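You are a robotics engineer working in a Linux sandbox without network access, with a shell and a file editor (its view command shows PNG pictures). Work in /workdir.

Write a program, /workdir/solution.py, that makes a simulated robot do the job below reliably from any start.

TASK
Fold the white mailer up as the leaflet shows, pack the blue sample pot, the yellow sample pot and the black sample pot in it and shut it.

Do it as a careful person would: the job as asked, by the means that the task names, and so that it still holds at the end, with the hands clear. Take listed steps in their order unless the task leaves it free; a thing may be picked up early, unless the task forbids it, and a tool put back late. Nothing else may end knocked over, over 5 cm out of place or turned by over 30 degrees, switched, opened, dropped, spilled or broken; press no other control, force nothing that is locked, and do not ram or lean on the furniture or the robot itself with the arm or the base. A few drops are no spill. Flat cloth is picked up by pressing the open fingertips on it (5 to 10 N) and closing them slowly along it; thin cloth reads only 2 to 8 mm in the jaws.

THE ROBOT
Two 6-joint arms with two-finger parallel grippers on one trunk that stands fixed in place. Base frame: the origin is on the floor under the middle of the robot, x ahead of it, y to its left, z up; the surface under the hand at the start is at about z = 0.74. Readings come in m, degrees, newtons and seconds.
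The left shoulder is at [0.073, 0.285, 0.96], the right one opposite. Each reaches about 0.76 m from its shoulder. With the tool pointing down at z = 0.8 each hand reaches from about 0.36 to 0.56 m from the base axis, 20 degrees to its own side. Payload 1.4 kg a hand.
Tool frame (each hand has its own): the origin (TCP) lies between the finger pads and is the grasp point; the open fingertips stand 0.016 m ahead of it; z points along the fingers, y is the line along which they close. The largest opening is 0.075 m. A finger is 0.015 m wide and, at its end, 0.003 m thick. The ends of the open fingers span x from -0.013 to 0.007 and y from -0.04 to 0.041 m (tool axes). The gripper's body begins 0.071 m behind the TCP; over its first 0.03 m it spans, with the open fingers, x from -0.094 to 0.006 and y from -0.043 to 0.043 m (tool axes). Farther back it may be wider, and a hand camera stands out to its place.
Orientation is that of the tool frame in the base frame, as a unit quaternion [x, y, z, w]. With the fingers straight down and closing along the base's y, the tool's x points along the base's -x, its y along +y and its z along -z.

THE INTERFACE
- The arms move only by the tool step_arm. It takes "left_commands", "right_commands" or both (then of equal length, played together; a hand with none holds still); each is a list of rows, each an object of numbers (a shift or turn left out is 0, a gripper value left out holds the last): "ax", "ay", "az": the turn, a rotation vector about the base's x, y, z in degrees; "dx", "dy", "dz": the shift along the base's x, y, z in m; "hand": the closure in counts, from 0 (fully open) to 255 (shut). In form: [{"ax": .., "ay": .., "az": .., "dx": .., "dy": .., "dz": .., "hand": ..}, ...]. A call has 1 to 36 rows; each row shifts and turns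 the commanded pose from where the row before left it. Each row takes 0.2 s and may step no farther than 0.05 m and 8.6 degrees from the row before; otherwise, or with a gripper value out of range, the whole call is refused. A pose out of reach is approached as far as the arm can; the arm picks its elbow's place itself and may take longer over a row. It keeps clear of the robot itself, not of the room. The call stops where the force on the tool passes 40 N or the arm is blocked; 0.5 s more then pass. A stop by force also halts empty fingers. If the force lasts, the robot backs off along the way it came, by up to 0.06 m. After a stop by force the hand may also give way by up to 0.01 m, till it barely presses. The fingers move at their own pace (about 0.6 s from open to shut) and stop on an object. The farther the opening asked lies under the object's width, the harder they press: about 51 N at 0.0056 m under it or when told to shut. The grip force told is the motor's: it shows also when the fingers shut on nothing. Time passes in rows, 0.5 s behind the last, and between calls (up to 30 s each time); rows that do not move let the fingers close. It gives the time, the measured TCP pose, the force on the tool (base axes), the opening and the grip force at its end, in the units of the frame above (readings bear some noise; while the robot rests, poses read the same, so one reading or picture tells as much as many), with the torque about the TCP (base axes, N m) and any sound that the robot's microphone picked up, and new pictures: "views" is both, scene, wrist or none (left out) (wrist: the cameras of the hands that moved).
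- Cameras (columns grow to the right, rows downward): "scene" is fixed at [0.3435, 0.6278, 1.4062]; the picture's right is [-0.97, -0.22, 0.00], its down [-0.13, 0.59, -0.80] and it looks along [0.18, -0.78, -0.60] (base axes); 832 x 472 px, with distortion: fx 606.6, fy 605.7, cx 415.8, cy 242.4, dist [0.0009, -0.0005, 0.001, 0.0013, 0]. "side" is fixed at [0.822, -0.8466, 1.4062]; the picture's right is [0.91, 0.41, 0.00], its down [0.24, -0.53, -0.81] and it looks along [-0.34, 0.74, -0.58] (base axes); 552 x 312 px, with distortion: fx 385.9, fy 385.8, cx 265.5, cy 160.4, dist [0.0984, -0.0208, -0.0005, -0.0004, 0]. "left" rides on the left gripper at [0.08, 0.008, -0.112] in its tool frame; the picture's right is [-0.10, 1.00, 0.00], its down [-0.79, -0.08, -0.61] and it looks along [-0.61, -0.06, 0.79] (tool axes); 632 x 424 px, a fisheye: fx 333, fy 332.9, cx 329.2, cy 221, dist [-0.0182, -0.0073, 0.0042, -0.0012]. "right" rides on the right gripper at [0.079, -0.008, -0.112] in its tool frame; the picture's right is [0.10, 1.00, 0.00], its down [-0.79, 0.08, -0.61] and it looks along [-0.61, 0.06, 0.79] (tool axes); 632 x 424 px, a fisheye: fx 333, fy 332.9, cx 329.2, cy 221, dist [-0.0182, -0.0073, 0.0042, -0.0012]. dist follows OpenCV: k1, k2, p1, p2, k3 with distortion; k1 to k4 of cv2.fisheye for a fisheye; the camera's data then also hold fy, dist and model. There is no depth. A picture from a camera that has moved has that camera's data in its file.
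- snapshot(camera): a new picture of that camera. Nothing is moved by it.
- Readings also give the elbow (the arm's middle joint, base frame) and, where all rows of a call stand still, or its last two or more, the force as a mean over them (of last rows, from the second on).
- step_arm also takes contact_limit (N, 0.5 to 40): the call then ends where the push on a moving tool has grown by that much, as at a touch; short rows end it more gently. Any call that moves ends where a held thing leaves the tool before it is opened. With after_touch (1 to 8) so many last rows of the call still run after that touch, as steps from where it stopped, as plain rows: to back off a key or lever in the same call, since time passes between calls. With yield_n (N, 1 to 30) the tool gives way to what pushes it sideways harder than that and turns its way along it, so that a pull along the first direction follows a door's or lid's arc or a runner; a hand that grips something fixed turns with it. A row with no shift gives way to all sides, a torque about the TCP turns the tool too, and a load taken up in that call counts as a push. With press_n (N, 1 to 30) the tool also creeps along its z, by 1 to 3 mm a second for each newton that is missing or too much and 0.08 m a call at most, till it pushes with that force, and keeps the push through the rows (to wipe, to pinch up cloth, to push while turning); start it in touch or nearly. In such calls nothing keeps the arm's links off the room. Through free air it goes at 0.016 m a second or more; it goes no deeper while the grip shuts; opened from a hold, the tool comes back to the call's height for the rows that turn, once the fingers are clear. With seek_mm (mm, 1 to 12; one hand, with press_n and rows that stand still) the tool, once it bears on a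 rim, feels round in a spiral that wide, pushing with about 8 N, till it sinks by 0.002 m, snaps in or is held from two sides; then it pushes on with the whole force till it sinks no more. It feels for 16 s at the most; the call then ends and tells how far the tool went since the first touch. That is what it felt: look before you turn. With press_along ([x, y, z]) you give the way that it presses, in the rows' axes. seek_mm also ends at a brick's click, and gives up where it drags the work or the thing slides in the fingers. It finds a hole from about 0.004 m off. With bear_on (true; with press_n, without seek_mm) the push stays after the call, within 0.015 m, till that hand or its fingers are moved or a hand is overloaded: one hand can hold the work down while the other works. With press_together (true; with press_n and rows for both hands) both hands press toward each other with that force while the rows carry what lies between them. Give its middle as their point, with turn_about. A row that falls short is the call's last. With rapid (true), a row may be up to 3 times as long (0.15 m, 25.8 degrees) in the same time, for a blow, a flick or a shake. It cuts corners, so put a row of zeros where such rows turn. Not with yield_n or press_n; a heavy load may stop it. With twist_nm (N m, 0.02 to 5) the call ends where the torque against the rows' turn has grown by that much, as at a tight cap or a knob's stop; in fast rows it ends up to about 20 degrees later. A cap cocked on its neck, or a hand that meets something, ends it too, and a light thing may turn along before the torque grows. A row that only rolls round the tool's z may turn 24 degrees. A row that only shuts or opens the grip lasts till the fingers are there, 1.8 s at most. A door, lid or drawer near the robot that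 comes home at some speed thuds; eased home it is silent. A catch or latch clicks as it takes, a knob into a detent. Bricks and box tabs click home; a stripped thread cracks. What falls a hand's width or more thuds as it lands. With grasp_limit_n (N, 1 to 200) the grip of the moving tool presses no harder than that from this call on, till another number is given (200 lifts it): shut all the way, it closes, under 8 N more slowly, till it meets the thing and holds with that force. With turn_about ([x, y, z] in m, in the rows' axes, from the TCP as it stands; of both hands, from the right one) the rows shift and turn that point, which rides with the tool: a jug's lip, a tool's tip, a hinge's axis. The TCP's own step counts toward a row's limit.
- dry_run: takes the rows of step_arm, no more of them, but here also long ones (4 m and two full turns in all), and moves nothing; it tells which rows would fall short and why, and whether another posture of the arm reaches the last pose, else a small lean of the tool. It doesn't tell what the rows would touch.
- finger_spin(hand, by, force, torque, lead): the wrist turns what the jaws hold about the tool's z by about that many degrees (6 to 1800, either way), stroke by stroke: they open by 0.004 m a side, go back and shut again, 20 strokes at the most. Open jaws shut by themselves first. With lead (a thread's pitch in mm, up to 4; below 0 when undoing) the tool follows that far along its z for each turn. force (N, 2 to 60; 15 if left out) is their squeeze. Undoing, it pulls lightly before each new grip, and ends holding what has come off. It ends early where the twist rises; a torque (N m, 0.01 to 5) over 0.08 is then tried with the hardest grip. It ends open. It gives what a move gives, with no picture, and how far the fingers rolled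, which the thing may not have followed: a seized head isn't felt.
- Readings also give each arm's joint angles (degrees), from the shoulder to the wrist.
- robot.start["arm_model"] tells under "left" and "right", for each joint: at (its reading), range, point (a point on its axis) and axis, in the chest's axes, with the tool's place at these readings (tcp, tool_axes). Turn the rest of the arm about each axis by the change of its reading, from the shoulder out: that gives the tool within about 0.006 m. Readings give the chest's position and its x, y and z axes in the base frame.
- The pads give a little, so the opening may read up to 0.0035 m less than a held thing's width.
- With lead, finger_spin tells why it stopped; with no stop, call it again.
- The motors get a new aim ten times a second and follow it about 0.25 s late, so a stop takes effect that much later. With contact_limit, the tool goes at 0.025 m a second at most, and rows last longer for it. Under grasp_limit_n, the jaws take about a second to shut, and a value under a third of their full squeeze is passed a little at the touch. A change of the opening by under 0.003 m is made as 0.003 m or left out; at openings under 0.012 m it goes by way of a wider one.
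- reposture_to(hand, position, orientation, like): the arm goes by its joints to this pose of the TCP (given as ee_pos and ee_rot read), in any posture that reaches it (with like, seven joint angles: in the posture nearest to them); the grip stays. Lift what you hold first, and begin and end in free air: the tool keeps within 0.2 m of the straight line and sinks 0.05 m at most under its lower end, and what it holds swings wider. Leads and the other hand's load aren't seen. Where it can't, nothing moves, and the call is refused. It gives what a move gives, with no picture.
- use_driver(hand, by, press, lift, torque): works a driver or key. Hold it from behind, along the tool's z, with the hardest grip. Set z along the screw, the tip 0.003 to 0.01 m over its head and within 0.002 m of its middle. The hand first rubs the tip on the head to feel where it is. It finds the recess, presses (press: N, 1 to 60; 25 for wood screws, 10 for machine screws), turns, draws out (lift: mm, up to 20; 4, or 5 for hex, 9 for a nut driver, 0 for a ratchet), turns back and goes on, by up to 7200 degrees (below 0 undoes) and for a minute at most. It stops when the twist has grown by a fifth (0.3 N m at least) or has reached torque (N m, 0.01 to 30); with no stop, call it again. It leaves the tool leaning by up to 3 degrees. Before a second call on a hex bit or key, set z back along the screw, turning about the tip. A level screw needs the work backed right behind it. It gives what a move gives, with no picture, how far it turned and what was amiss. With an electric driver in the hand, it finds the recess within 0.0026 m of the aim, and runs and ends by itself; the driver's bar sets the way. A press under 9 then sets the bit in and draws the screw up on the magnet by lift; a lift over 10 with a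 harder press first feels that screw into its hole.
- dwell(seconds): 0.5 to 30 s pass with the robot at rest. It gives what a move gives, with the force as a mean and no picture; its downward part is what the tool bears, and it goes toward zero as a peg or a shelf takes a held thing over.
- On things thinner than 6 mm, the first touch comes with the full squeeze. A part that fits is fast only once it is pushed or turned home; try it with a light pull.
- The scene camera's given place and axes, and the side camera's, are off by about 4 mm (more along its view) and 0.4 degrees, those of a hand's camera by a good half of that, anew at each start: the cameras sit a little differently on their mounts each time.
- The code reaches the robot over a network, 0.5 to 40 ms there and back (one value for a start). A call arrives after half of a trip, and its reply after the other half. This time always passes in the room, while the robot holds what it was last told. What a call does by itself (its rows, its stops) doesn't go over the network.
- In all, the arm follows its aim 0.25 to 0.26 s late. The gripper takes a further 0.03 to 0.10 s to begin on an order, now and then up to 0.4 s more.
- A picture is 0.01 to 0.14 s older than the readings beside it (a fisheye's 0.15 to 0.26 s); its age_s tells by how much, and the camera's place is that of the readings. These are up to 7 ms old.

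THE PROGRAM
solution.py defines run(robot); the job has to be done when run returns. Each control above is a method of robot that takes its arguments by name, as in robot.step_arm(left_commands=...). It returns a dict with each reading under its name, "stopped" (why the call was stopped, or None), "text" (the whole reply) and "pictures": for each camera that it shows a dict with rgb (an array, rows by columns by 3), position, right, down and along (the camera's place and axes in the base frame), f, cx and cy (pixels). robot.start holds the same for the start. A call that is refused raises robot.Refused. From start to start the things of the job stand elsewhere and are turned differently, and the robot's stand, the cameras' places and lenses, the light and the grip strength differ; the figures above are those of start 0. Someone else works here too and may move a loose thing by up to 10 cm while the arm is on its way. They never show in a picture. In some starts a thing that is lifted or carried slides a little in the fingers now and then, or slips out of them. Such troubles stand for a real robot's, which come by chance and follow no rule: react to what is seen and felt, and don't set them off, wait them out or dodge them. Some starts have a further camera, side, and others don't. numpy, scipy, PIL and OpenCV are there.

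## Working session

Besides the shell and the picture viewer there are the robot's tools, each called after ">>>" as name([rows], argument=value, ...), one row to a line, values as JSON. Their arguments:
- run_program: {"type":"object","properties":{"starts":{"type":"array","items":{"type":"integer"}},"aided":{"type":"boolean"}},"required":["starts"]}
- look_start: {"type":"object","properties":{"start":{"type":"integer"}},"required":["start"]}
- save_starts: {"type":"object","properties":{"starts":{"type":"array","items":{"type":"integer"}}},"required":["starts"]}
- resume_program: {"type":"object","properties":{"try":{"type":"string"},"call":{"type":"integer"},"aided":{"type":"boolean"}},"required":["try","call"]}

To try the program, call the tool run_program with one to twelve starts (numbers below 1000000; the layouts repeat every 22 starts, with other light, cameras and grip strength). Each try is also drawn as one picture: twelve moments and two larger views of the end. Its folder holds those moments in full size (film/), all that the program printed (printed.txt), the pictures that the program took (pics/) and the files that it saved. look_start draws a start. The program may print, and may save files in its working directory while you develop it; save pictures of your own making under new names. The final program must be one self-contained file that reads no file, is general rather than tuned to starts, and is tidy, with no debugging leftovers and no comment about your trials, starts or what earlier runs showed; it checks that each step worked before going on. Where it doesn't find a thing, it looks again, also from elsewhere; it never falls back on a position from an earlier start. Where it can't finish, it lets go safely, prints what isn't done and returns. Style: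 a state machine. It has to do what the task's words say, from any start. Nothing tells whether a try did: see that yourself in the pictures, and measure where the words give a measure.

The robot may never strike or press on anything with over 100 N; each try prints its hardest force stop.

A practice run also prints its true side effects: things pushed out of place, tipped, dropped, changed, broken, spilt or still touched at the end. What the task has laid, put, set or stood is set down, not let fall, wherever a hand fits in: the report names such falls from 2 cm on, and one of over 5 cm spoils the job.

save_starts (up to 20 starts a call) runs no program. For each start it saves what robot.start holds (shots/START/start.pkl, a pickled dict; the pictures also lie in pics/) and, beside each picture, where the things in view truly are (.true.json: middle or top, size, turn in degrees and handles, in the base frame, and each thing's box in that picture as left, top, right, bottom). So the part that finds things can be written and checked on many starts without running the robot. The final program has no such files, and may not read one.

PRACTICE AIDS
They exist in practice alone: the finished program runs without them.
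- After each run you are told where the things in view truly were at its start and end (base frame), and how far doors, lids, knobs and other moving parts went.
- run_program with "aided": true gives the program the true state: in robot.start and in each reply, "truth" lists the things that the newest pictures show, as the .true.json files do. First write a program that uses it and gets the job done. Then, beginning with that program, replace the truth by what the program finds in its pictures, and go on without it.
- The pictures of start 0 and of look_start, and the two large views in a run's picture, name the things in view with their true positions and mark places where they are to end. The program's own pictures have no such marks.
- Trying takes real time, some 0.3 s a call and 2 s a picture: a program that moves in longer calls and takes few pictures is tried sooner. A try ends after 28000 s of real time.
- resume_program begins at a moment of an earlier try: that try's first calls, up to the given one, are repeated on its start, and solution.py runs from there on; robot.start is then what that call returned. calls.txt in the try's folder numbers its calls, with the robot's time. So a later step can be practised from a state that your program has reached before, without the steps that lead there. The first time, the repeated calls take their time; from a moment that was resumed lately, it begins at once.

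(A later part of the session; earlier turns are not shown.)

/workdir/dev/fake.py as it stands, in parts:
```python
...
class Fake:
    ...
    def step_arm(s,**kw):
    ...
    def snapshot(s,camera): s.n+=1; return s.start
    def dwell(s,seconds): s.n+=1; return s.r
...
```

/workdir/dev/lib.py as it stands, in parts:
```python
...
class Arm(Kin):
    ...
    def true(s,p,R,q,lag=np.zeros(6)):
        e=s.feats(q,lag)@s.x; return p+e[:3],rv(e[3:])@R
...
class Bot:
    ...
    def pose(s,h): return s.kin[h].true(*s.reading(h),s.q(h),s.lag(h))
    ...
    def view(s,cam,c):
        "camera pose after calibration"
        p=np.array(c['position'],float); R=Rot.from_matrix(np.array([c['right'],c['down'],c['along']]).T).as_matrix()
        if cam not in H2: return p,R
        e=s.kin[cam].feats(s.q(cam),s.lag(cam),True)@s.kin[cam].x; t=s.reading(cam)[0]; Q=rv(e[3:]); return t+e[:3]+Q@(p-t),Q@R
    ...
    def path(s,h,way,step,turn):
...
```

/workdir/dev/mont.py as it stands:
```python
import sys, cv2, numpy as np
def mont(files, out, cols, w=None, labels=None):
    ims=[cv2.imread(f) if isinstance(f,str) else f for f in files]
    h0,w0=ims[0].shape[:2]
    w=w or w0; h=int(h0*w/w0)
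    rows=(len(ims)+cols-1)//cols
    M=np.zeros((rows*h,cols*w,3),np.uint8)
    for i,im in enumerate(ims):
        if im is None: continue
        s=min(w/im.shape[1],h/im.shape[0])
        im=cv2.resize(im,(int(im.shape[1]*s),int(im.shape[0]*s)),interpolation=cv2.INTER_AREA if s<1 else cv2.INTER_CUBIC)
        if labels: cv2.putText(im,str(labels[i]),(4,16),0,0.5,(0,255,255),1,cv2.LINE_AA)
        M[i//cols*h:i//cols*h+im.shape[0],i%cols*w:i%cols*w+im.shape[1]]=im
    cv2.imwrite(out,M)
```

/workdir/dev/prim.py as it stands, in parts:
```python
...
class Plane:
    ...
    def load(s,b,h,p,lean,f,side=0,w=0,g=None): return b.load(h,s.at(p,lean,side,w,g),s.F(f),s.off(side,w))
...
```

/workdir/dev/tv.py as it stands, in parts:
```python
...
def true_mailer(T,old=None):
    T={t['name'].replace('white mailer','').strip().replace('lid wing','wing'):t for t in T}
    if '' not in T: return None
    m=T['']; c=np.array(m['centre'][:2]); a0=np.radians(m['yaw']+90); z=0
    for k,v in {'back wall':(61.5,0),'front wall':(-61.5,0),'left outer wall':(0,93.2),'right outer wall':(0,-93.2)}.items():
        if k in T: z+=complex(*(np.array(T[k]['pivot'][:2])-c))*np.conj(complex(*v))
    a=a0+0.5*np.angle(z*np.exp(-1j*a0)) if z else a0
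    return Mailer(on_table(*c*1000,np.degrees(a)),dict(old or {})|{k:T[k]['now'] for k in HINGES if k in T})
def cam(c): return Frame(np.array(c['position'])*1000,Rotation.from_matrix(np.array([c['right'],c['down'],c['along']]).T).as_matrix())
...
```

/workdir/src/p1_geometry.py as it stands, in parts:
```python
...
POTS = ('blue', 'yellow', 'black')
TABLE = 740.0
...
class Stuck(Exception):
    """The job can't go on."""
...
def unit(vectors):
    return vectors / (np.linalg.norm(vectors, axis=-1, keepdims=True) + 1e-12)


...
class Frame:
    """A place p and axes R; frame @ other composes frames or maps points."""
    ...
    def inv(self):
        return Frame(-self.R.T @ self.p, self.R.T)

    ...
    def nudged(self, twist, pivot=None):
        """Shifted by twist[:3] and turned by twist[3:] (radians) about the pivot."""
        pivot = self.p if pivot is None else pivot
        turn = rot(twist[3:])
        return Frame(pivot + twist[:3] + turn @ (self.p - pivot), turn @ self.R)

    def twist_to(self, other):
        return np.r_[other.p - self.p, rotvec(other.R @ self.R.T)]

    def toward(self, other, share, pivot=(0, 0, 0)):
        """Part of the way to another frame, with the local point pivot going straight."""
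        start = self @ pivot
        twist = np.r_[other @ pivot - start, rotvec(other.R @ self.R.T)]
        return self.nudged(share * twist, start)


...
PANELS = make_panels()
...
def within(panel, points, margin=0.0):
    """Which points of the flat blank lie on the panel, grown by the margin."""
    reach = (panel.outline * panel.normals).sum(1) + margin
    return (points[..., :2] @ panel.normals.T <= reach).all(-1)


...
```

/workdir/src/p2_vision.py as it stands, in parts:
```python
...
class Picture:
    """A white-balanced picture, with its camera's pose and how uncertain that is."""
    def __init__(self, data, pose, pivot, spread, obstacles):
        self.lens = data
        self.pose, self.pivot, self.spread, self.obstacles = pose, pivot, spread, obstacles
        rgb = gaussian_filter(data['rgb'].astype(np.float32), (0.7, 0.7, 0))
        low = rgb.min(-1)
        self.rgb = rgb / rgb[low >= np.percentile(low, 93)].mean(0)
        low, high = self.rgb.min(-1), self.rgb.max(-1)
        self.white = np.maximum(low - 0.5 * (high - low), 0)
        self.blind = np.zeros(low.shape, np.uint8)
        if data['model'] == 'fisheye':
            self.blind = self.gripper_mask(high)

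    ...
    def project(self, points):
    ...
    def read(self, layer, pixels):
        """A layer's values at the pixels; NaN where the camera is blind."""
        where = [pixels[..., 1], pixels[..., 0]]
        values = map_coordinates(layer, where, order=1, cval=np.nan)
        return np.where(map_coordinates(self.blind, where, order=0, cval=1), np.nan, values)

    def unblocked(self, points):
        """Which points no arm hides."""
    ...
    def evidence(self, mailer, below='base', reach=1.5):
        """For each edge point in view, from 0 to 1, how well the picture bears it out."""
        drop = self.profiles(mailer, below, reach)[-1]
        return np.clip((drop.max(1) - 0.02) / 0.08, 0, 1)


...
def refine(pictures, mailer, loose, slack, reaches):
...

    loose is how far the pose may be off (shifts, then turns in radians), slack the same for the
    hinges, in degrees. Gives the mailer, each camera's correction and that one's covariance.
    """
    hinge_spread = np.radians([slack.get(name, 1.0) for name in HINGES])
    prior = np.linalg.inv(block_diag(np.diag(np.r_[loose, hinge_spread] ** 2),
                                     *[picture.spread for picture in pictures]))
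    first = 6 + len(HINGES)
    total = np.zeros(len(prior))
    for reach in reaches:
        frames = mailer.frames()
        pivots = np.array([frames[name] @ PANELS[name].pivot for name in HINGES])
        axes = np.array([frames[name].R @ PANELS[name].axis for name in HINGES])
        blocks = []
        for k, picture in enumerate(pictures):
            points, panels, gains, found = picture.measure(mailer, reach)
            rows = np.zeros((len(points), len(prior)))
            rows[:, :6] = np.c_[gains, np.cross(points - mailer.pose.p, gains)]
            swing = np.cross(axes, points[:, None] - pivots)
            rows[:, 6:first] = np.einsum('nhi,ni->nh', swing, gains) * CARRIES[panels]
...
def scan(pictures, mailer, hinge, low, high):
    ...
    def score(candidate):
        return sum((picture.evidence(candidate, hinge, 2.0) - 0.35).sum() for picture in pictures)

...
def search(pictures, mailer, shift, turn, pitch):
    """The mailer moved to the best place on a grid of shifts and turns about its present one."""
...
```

View /workdir/dev/m1.png

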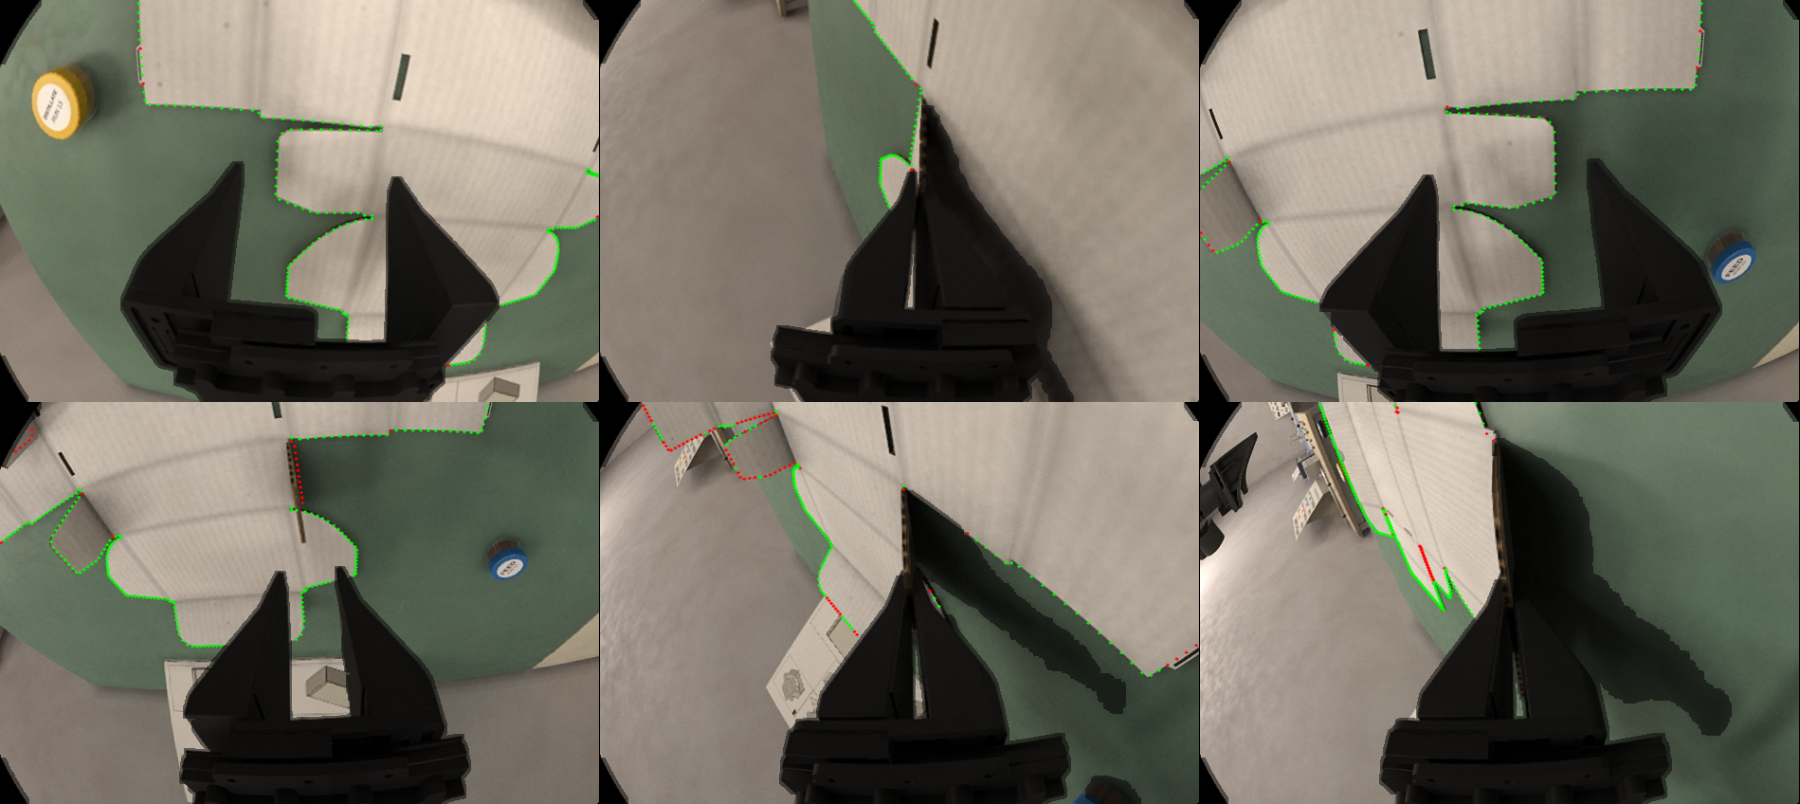

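```bash
cd /workdir; cat >> src/p2_vision.py <<'E'
def grid(x0, x1, y0, y1, pitch, height=0.0):
    x, y = np.meshgrid(np.arange(x0, x1, pitch), np.arange(y0, y1, pitch), indexing='ij')
    return np.dstack([x, y, np.full(x.shape, TABLE + height)])


def from_above(picture, points):
    """The colours at a grid of points, as red, green and blue layers; NaN where not in view."""
    pixels = picture.project(points)
    clear = picture.unblocked(points)
    return [np.where(clear, picture.read(picture.rgb[..., k], pixels), np.nan) for k in range(3)]


def ring_mean(layer, inner, outer, pitch):
    steps = np.arange(-(outer // pitch), outer // pitch + 1) * pitch
    radius = np.hypot(*np.meshgrid(steps, steps))
    kernel = np.float32((radius >= inner) & (radius <= outer))
    return cv2.filter2D(np.nan_to_num(layer).astype(np.float32), -1, kernel / kernel.sum())


def pot_scores(picture, points, pitch, colour):
    """How much each point looks like the middle of that pot's cap: a label in a coloured ring."""
    red, green, blue = from_above(picture, points)
    high = np.maximum(np.maximum(red, green), blue)
    low = np.minimum(np.minimum(red, green), blue)
    tint = {'blue': 5 * (np.minimum(blue - red - 0.3 * high, blue - green - 0.05 * high)) / high,
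            'yellow': 5 * (np.minimum(green - blue - 0.2 * high, red - green + 0.05)) / high,
            'black': np.minimum(6 * (0.42 - high), 25 * (0.07 - green + red))}[colour]
    tint = np.clip(tint, 0, 1)
    label = np.clip(4 * (low - 0.5 * (high - low) - 0.3), 0, 1)
    ring = ring_mean(tint, 16.5, 21, pitch) - ring_mean(tint, 32, 40, pitch)
    middle = ring_mean(label, 0, 15, pitch) - ring_mean(label, 16.5, 21, pitch)
    return np.maximum(ring, 0) * (0.35 + 0.65 * np.maximum(middle, 0))


def find_pot(pictures, colour, points, pitch, allowed=True):
    """The likeliest place of a pot among a grid of points, and its score from 0 to 1."""
    scores = np.array([pot_scores(picture, points, pitch, colour) for picture in pictures])
    scores = scores * allowed
    total = gaussian_filter(scores, (0, 6 / pitch, 6 / pitch)).sum(0)
    near = np.linalg.norm(points - points.reshape(-1, 3)[total.argmax()], axis=-1) < 15
    best = max(scores * near, key=np.max)
    weights = np.maximum(best - 0.8 * best.max(), 0)[..., None] + 1e-12
    return (points * weights).sum((0, 1))[:2] / weights.sum(), best.max()


class Table:
    """The table top's extent, and where on it something else stands."""
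    PITCH = 5.0
    POINTS = grid(100, 950, -700, 700, PITCH)

    def __init__(self, pictures, mailer, known):
        bare = np.zeros(self.POINTS.shape[:2], bool)
        for picture in pictures:
            red, green, blue = from_above(picture, self.POINTS)
            bare |= (green > 1.15 * red) & (green > 1.04 * blue) & (green > 0.15)
        bare = cv2.morphologyEx(np.uint8(bare), cv2.MORPH_OPEN, np.ones((3, 3)))
        if not bare.any():
            raise Stuck('the table was not found')
        extent = np.zeros_like(bare)
        flat = mailer.pose.inv() @ self.POINTS
        loose = np.any([within(panel, flat, 20) for panel in PANELS.values()], 0)
        for place in known:
            loose |= np.linalg.norm(self.POINTS[..., :2] - place, axis=-1) < 50
        labels = cv2.connectedComponents(np.uint8(bare | loose))[1]
        top = bare & (labels == np.bincount(labels[bare > 0]).argmax())
        cv2.fillConvexPoly(extent, cv2.convexHull(cv2.findNonZero(top)), 1)
        free = cv2.morphologyEx(np.uint8(top | loose), cv2.MORPH_CLOSE, np.ones((7, 7)))
        self.inside = cv2.distanceTransform(extent, cv2.DIST_L2, 5) * self.PITCH
        self.room = cv2.distanceTransform(free & extent, cv2.DIST_L2, 5) * self.PITCH
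        x, y = self.POINTS[..., 0], self.POINTS[..., 1]
        self.far = x[(free == 0) & (x > 550) & (abs(y) < 300)].min(initial=950)

    def value(self, layer, points):
        cells = (np.asarray(points)[..., :2] - self.POINTS[0, 0, :2]) / self.PITCH
        return map_coordinates(layer, np.moveaxis(cells, -1, 0), order=1)


E
cat > dev/tv3.py <<'E'
from tv import *
ims=[]
for i in range(24):
    s=pickle.load(open(f'/workdir/shots/{i}/start.pkl','rb')); T=[t for f in glob.glob(f'/workdir/shots/{i}/pics/*.true.json') for t in json.load(open(f))['things']]
    M=true_mailer(T); P={t['name'].split()[0]:np.array(t['centre'][:2])*1000 for t in T if t['name'].endswith('pot') and 'centre' in t}
    ps={k:Picture(c,cam(c),cam(c).p,np.eye(6),[]) for k,c in s['pictures'].items()}; t=time.time()
    tb=Table([ps[k] for k in('scene','left','right')],M,P.values()); G=grid(100,900,-650,650,2.5,24); ok=(tb.value(tb.inside,G)>10)&(G[...,0]<tb.far+40); o=''
    for k in('scene','left','right'):
        for c in POTS:
            if k!='scene' and (c=='blue')!=(k=='left'): continue
            q,sc=find_pot([ps[k]],c,G,2.5,ok); o+=f' {k[0]}{c[:3]} {np.linalg.norm(q-P[c]):3.0f} {sc:.2f}'
    print(i,tb.far,o,round(time.time()-t,1))
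    ims.append(np.dstack([np.minimum(tb.inside*8,120),np.minimum(tb.room*4,255),0*tb.room])[::-1,::-1].astype(np.uint8))
mont(ims,'/workdir/dev/m1.png',6,280)
E
cd dev; python3 tv3.py
```

```text
0 760.0  sblu  11 0.86 syel  27 0.21 sbla 128 0.25 lblu  29 0.15 ryel  17 0.94 rbla  12 0.71 0.4
1 795.0  sblu  11 0.90 syel   5 0.34 sbla 251 0.26 lblu 378 0.00 ryel  38 0.01 rbla  18 0.30 0.4
2 695.0  sblu   3 0.95 syel   2 0.43 sbla 201 0.27 lblu 295 0.00 ryel  17 0.68 rbla 345 0.10 0.4
3 720.0  sblu   3 0.95 syel  20 0.31 sbla  74 0.24 lblu  18 0.84 ryel  17 0.88 rbla  22 0.50 0.4
4 830.0  sblu   2 0.97 syel 118 0.01 sbla 266 0.24 lblu  16 0.50 ryel  12 0.86 rbla 233 0.23 0.4
5 740.0  sblu  12 0.42 syel   6 0.75 sbla 792 0.24 lblu  31 0.22 ryel  29 0.09 rbla 280 0.15 0.4
6 670.0  sblu   3 0.94 syel 113 0.06 sbla 256 0.24 lblu  27 0.90 ryel   4 0.89 rbla   8 0.41 0.4
7 750.0  sblu   9 0.37 syel   3 0.75 sbla   4 0.48 lblu  32 0.79 ryel  15 0.46 rbla 145 0.16 0.4
8 780.0  sblu 367 0.00 syel   8 0.80 sbla   8 0.62 lblu   6 0.97 ryel 317 0.00 rbla 817 0.20 0.4
9 695.0  sblu   7 0.51 syel  20 0.24 sbla 328 0.27 lblu  14 0.88 ryel  66 0.60 rbla 257 0.18 0.4
10 770.0  sblu   6 0.97 syel   6 0.34 sbla 200 0.19 lblu  23 0.95 ryel  14 0.89 rbla 319 0.24 0.4
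11 725.0  sblu   9 0.60 syel  49 0.04 sbla 138 0.25 lblu  14 0.84 ryel   4 0.78 rbla   1 0.46 0.4
12 830.0  sblu   6 0.92 syel  20 0.31 sbla 357 0.24 lblu  10 0.06 ryel 231 0.00 rbla 454 0.05 0.4
13 690.0  sblu  11 0.83 syel  10 0.27 sbla 257 0.25 lblu  23 0.99 ryel   2 0.91 rbla   4 0.61 0.4
14 555.0  sblu   2 0.94 syel  35 0.14 sbla  77 0.22 lblu  40 0.79 ryel  19 0.68 rbla 327 0.15 0.5
15 750.0  sblu   3 0.87 syel  16 0.30 sbla  70 0.21 lblu  23 0.91 ryel   6 0.41 rbla   4 0.83 0.5
16 725.0  sblu  10 0.75 syel   5 0.80 sbla   6 0.91 lblu  11 0.97 ryel  12 0.87 rbla  19 0.51 0.4
17 715.0  sblu   8 0.91 syel  27 0.34 sbla 211 0.26 lblu  18 0.96 ryel  15 0.43 rbla 204 0.14 0.5
18 740.0  sblu   5 0.88 syel  13 0.17 sbla 293 0.23 lblu  11 0.95 ryel  31 0.54 rbla  26 0.62 0.4
19 730.0  sblu   9 0.43 syel   6 0.73 sbla   6 0.64 lblu  22 0.94 ryel   8 0.97 rbla 243 0.29 0.4
20 750.0  sblu  22 0.59 syel  35 0.24 sbla 211 0.22 lblu   2 0.81 ryel  20 0.59 rbla 376 0.04 0.5
21 690.0  sblu   5 0.92 syel  17 0.28 sbla 326 0.21 lblu  11 0.87 ryel  14 0.92 rbla  14 0.81 0.4
22 755.0  sblu   1 0.77 syel   8 0.31 sbla 516 0.27 lblu  28 0.09 ryel  15 0.68 rbla   9 0.55 0.4
23 800.0  sblu  18 0.63 syel  11 0.93 sbla  11 0.72 lblu 378 0.00 ryel 149 0.00 rbla 338 0.06 0.4
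```

View /workdir/dev/m1.png

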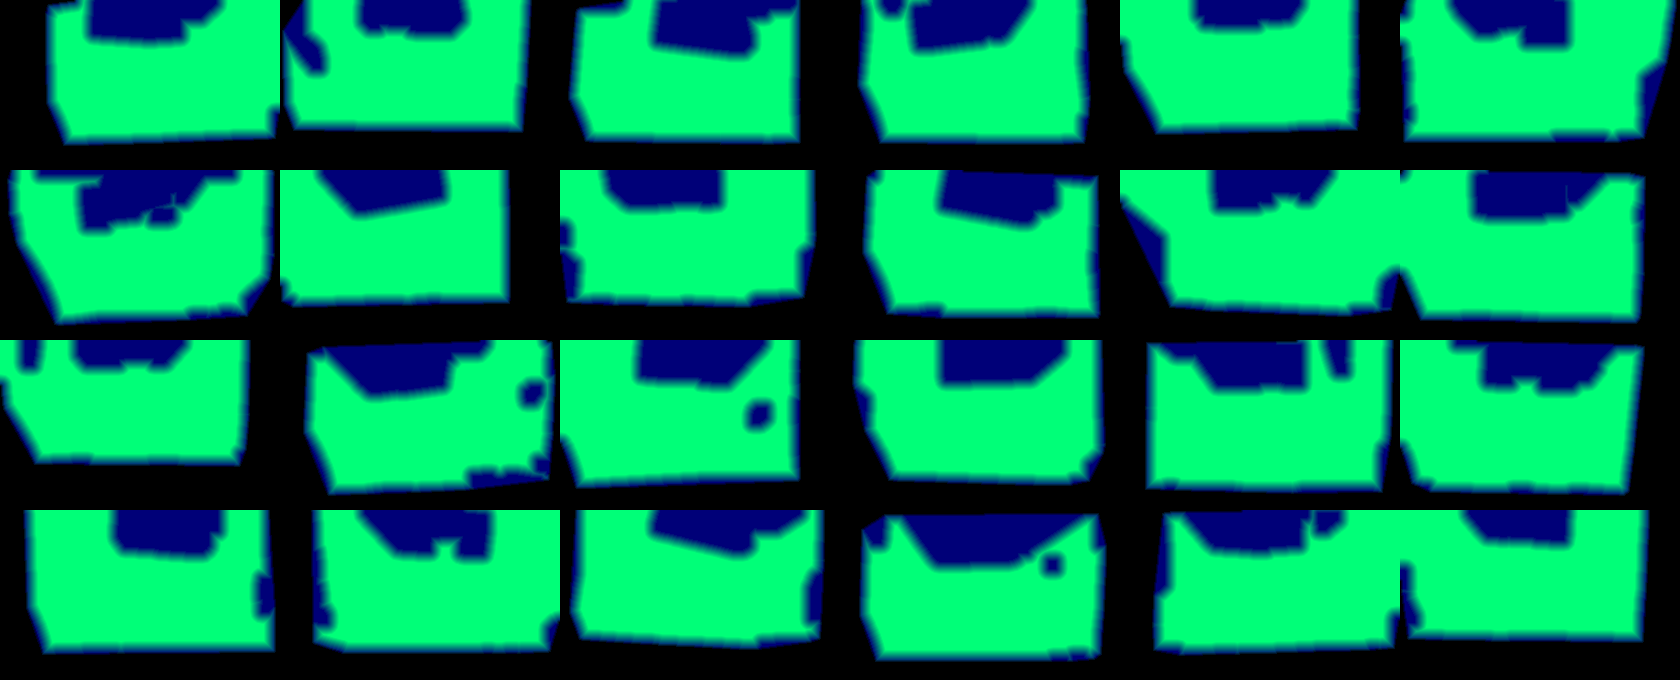

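```bash
cd /workdir; python3 - <<'E'
s=open('src/p2_vision.py').read()
s=s.replace("""        self.pose, self.pivot, self.spread, self.obstacles = pose, pivot, spread, obstacles
""","""        self.pose = self.believed = pose
        self.pivot, self.spread, self.obstacles = pivot, spread, obstacles
""")
s=s.replace("""    total = np.zeros(len(prior))
    for reach""","""    total = np.zeros(len(prior))
    for picture in pictures:
        picture.pose = picture.believed
    for reach""")
s=s.replace("picture.evidence(candidate, hinge, 2.0) - 0.35","picture.evidence(candidate, hinge) - 0.45")
open('src/p2_vision.py','w').write(s)
E
cat > src/p3_robot.py <<'E'
# ---------------------------------------------------------------- the robot

JOINTS = [0, 1, 3, 4, 5, 6]
STIFFNESS = np.array([75e3, 75e3, 75e3, 11e3, 11e3, 10e3])  # of the joints, N mm per radian

Way = namedtuple('Way', 'pose jaws step force lever', defaults=(None,) * 5)


class Setback(Exception):
    """A step went wrong in a way that letting go and trying again may mend."""


def way(frame, point, axes, jaws=None, push=None, step=None, lever=TIP):
    """The tool's point lever at a point of the frame, pressing with push; jaws is the opening."""
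    axes = frame.R @ axes
    force = None if push is None else frame.R @ push
    return Way(Frame(frame @ point - axes @ lever, axes), jaws, step, force, lever)


def jaws(opening):
    return Way(jaws=opening)


PAUSE = Way()


class Arm:
    """An arm's kinematics, with a learnt linear model of how far the tool is off its readings."""
    SPREAD = np.r_[[0.025] * 6, [10] * 3, [0.015] * 3, [0.001] * 3, [0.003] * 6, [0.25] * 6,
                   [1] * 12, [2.5] * 3, [0.004] * 3]
    NOISE = np.diag([0.8] * 3 + [0.002] * 3) ** 2

    def __init__(self, start, hand):
        model = start['arm_model'][hand]
        chest = np.array(start['chest position'])
        self.zero = np.radians(model['at'])[JOINTS]
        self.low, self.high = np.radians(model['range'])[JOINTS].T
        self.points = 1000 * (chest + model['point'])[JOINTS]
        self.axes = unit(np.array(model['axis'])[JOINTS])
        self.tool = Frame(1000 * (chest + model['tcp']),
                          Rotation.from_matrix(np.transpose(model['tool_axes'])).as_matrix())
        self.forget()

    def forget(self):
        self.errors = np.zeros(len(self.SPREAD))
        self.covariance = np.diag(self.SPREAD ** 2)

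    def links(self, q):
        """The tool's pose, its Jacobian, and each joint's place and link frame."""
        link, places, links = Frame(), [], []
        for point, axis, angle in zip(self.points, self.axes, q - self.zero):
            places.append(link @ point)
            turn = rot(axis * angle)
            link = link @ Frame(point - turn @ point, turn)
            links.append(link)
        pose = link @ self.tool
        axes = np.array([link.R @ axis for link, axis in zip(links, self.axes)])
        return pose, np.vstack([np.cross(axes, pose.p - places).T, axes.T]), places, links

    def solve(self, pose, q=None):
        """Joint angles for a pose, and the degrees left to the joints' limits (or -1)."""
        q = self.zero if q is None else q
        weights = np.array([1, 1, 1, 200, 200, 200])
        for _ in range(50):
            now, jacobian = self.links(q)[:2]
            error, jacobian = weights * now.twist_to(pose), weights[:, None] * jacobian
            if np.linalg.norm(error) < 0.05:
                return q, np.degrees(np.minimum(q - self.low, self.high - q).min())
            step = np.linalg.solve(jacobian.T @ jacobian + 100 * np.eye(6), jacobian.T @ error)
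            q = np.clip(q + step / max(1, abs(step).max() / 0.4), self.low, self.high)
        return q, -1

    def effects(self, q, lag=np.zeros(6), camera=False):
        """The twist of the tool (or of its camera) per unit of each error in the model."""
        pose, jacobian, places, links = self.links(q)
        masses = [(1, 1.4, (places[1] + places[2]) / 2), (2, 1.0, (places[2] + places[3]) / 2),
                  (3, 0.8, places[4]), (5, 0.8, pose @ (-30, 0, -100))]
        torques = np.array([
            sum(jacobian[3:, j] @ np.cross(centre - places[j], [0, 0, -0.0098 * mass])
                for link, mass, centre in masses if j <= link) for j in range(6)])

        def shifts(axes):
            return np.vstack([axes, np.zeros((3, 3))])

        def turns(centre, axes):
            return np.vstack([np.cross(axes.T, pose.p - centre).T, axes])

        sag, play = jacobian * torques, jacobian * np.tanh(torques / 0.05)
        return np.hstack([jacobian, shifts(np.eye(3)), turns(places[0], np.eye(3)),
                          sag[:, 1:4] * [1, 1, 3], sag[:, 3:], play[:, 3:], jacobian * lag,
                          *[shifts(link.R) for link in links[:4]], camera * shifts(pose.R),
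                          camera * turns(pose @ (80, 0, -112), pose.R)])

    def true(self, reading, q, lag=np.zeros(6)):
        return reading.nudged(self.effects(q, lag) @ self.errors)

    def command_for(self, pose, q):
        """The reading at which the tool truly has the pose, and the joint angles there."""
        for _ in range(2):
            q = self.solve(pose.nudged(-self.effects(q) @ self.errors), q)[0]
        return pose.nudged(-self.effects(q) @ self.errors), q

    def loaded(self, target, q):
        """The pose to aim for so that the soft joints press with the waypoint's force."""
        if target.force is None:
            return target.pose
        jacobian = self.links(self.solve(target.pose, q)[0])[1]
        wrench = np.r_[target.force, np.cross(target.pose.R @ target.lever, target.force)]
        return target.pose.nudged(jacobian @ (jacobian.T @ wrench / STIFFNESS))

    def learn(self, effects, correction, remaining):
        """Takes in a camera's measured correction, and the covariance that remains of it."""
        spread = effects @ self.covariance @ effects.T + self.NOISE
        gain = self.covariance @ effects.T @ np.linalg.inv(spread)
        self.errors = self.errors + gain @ correction
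        self.covariance = self.covariance - gain @ (spread - remaining) @ gain.T


class Bot:
    """Moves the hands through true poses and takes pictures."""
    HAND_SHAPE = [((-8, 0, -8), 25), ((-30, 0, -45), 50), ((-42, 0, -100), 62),
                  ((-42, 0, -170), 55), ((85, 0, -120), 22)]

    def __init__(self, robot):
        self.robot = robot
        self.state = robot.start
        self.arms = {hand: Arm(robot.start, hand) for hand in HANDS}
        self.commands = {hand: self.reading(hand) for hand in HANDS}
        self.scene = None
        self.clicks = 0

    def reading(self, hand):
        return Frame(1000 * np.array(self.state[hand + '_ee_pos']),
                     Rotation.from_quat(self.state[hand + '_ee_rot']).as_matrix())

    def joints(self, hand):
        return np.radians(self.state[hand + '_joint angles'])[JOINTS]

    def width(self, hand):
        return 1000 * self.state[hand + '_gripper_width']

    def lag(self, hand):
        """How far each joint trails its command."""
        arm, q = self.arms[hand], self.joints(hand)
        lag = arm.solve(self.commands[hand], q)[0] - arm.solve(self.reading(hand), q)[0]
        return np.clip(lag, -0.012, 0.012)

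    def pose(self, hand):
        return self.arms[hand].true(self.reading(hand), self.joints(hand), self.lag(hand))

    def aim(self, hand):
        arm, command = self.arms[hand], self.commands[hand]
        return arm.true(command, arm.solve(command, self.joints(hand))[0])

    def reaches(self, hand, target, margin=8):
        return self.arms[hand].solve(target.pose, self.joints(hand))[1] > margin

    def rows(self, hand, ways, step, turn):
        """The commanded pose and the opening for each row along the waypoints."""
        arm, pose, q, rows = self.arms[hand], self.aim(hand), self.joints(hand), []
        for target in ways:
            end = pose if target.pose is None else arm.loaded(target, q)
            twist = pose.twist_to(end)
            count = int(np.ceil(max(np.linalg.norm(twist[:3]) / (target.step or step),
                                    np.degrees(np.linalg.norm(twist[3:])) / turn, 0.5) - 1e-3))
            for k in range(1, count + 1):
                command, q = arm.command_for(pose.nudged(twist * k / count), q)
                rows.append((command, target.jaws))
            pose = end
        return rows

    def send(self, rows, squeeze):
        arguments = {} if squeeze is None else {'grasp_limit_n': squeeze}
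        for hand in rows:
            arguments[hand + '_commands'] = commands = []
            for command, opening in rows[hand]:
                twist = self.commands[hand].twist_to(command)
                values = np.r_[twist[:3] / 1000, np.degrees(twist[3:])]
                commands.append(dict(zip(('dx', 'dy', 'dz', 'ax', 'ay', 'az'), values.tolist())))
                if opening is not None:
                    commands[-1]['hand'] = int(255 * (1 - min(opening, OPEN) / OPEN))
                self.commands[hand] = command
        self.state = self.robot.step_arm(**arguments)
        heard = re.findall(r'^heard.*', self.state['text'], re.M)
        self.clicks += sum(line.count('click') for line in heard)

    def both(self, ways, step=30, turn=7.5, squeeze=None):
        """Moves each hand through its waypoints, by steps of at most step and turn a row."""
        rows = {hand: self.rows(hand, ways[hand], step, turn) for hand in ways}
        count = max(map(len, rows.values()))
        rows = {hand: path + path[-1:] * (count - len(path)) for hand, path in rows.items()}
        slips = 0
        while any(rows.values()):
            self.send({hand: path[:36] for hand, path in rows.items()}, squeeze)
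            if not self.state['stopped']:
                rows = {hand: path[36:] for hand, path in rows.items()}
                continue
            held, self.commands = self.commands, {hand: self.reading(hand) for hand in HANDS}
            slips += 1
            if 'left the tool' not in self.state['text'] or slips > 4:
                raise Setback(self.state['stopped'])
            # A flap that moves in the fingers ends the call too: go on from where it stopped.
            count = len(next(iter(rows.values())))
            row = re.search(r'stopped in row (\d+)', self.state['text'])
            done = (int(row[1]) if row else min(count, 36)) - 1
            rows = {hand: rows.get(hand, [(held[hand], None)] * count)[done:] for hand in HANDS}
            rows = {hand: [(self.commands[hand].toward(path[0][0], share), None)
                           for share in (0.25, 0.5, 0.75)] + path for hand, path in rows.items()}

    def move(self, hand, *ways, **options):
        self.both({hand: ways}, **options)

    def grip(self, hand, squeeze):
        """Shuts the jaws with that force and gives the opening that is left."""
        self.move(hand, jaws(0), squeeze=squeeze)
        return self.width(hand)

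    def wait(self, seconds):
        self.state = self.robot.dwell(seconds=seconds)

    def spheres(self, hand):
        """Spheres that roughly fill a hand and its arm."""
        pose = self.pose(hand)
        places = self.arms[hand].links(self.joints(hand))[2]
        joints = [pose @ (-42, 0, -200), places[3], places[2] + [0, 0, 30], places[1]]
        return [(pose @ centre, radius) for centre, radius in self.HAND_SHAPE] + [
            (a + (b - a) * share, 55) for a, b in zip(joints, joints[1:])
            for share in (0.25, 0.5, 0.75, 1)]

    def camera_effects(self, hand):
        return self.arms[hand].effects(self.joints(hand), self.lag(hand), camera=True)

    def picture(self, camera):
        data = self.robot.snapshot(camera=camera)['pictures'][camera]
        axes = Rotation.from_matrix(np.transpose([data['right'], data['down'], data['along']]))
        pose = Frame(1000 * np.array(data['position']), axes.as_matrix())
        obstacles = [sphere for hand in HANDS if hand != camera for sphere in self.spheres(hand)]
        if camera not in HANDS:
            pose, spread = self.scene or (pose, np.diag([6] * 3 + [0.008] * 3) ** 2)
            return Picture(data, pose, pose.p, spread, obstacles)
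        arm, effects, tcp = self.arms[camera], self.camera_effects(camera), self.reading(camera).p
        twist = effects @ arm.errors
        spread = effects @ arm.covariance @ effects.T + arm.NOISE
        return Picture(data, pose.nudged(twist, tcp), tcp + twist[:3], spread, obstacles)


E
grep -rh -m1 "left the tool" runs/0[5-7]*/printed.txt runs/0[5-7]*/log.txt runs/0[5-7]*/calls.txt | head -5; grep -h "click" runs/073*/log.txt; python3 - <<'E'
import pickle,numpy as np
for i in (0,1,5,8,14,19):
    s=pickle.load(open(f'/workdir/shots/{i}/start.pkl','rb')); print(s['left_ee_pos'],s['right_ee_pos'],s['chest position'],s['left_ee_rot'])
print(s['arm_model']['left'])
E
```

```text
#362 r (-21 -83 64) e=(0 0 0) F=(-1 -0 2) w=20.4 stopped in row 2 (right hand): the held thing left the tool; the commanded pose is now the measured one
#397 r (-25 -89 14) e=(0 0 0) F=(-2 -2 0) w=12.2 heard: click, click stopped in row 5 (right hand): the held thing left the tool; the commanded pose is now the measured one
#377 l (-20 84 66) e=(26 -21 30) F=(-2 2 14) w=0.0 heard: click, click
[0.2745, -0.0089, 0.9532] [0.3358, -0.3595, 0.9524] [0.0001, 0.0001, 0.9601] [0.001, 1.0, -0.003, 0.005]
[0.3184, 0.234, 0.9513] [0.2834, -0.4341, 1.0145] [-0.0001, -0.0001, 0.9603] [-0.001, 1.0, -0.003, 0.002]
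[0.35, 0.2481, 0.9522] [0.2876, -0.4258, 1.0176] [-0.0001, 0.0001, 0.9599] [-0.001, 1.0, 0.002, 0.011]
[0.3466, 0.2389, 0.9523] [0.2678, -0.0592, 0.9827] [0.0, 0.0, 0.9599] [0.0, 1.0, -0.004, -0.001]
[0.2945, 0.1601, 1.008] [0.2686, -0.0532, 0.9522] [-0.0001, 0.0001, 0.9601] [0.0, 1.0, 0.003, 0.002]
[0.2758, -0.0019, 0.9534] [0.3108, -0.2427, 1.0157] [-0.0001, 0.0, 0.9599] [0.002, 1.0, -0.007, 0.008]
{'at': [49.39, 27.31, 0.0, 76.46, 75.03, 90.21, 49.2], 'range': [[-148.0, 173.0], [-88.0, 118.0], [0.0, 0.0], [2.0, 175.0], [-88.0, 88.0], [2.0, 178.0], [-118.0, 118.0]], 'point': [[0.06, 0.3, -0.0409], [0.073, 0.2848, 0.0], [0.073, 0.2848, 0.0], [0.1519, 0.1928, 0.2346], [0.316, 0.0013, 0.2345], [0.3428, -0.0298, 0.1613], [0.3176, -0.0003, 0.1252]], 'axis': [[0.0, 0.0, -1.0], [0.7592, 0.6509, 0.0], [0.0, 0.0, 0.0], [0.7592, 0.6509, 0.0], [0.7592, 0.6509, 0.0], [0.6508, -0.759, 0.0208], [-0.0163, 0.0134, 0.9998]], 'slides': [False, False, False, False, False, False, False], 'tcp': [0.2758, -0.0019, -0.0065], 'tool_axes': [[-0.9999, 0.0032, -0.0163], [0.0034, 0.9999, -0.0134], [0.0163, -0.0134, -0.9998]]}
```

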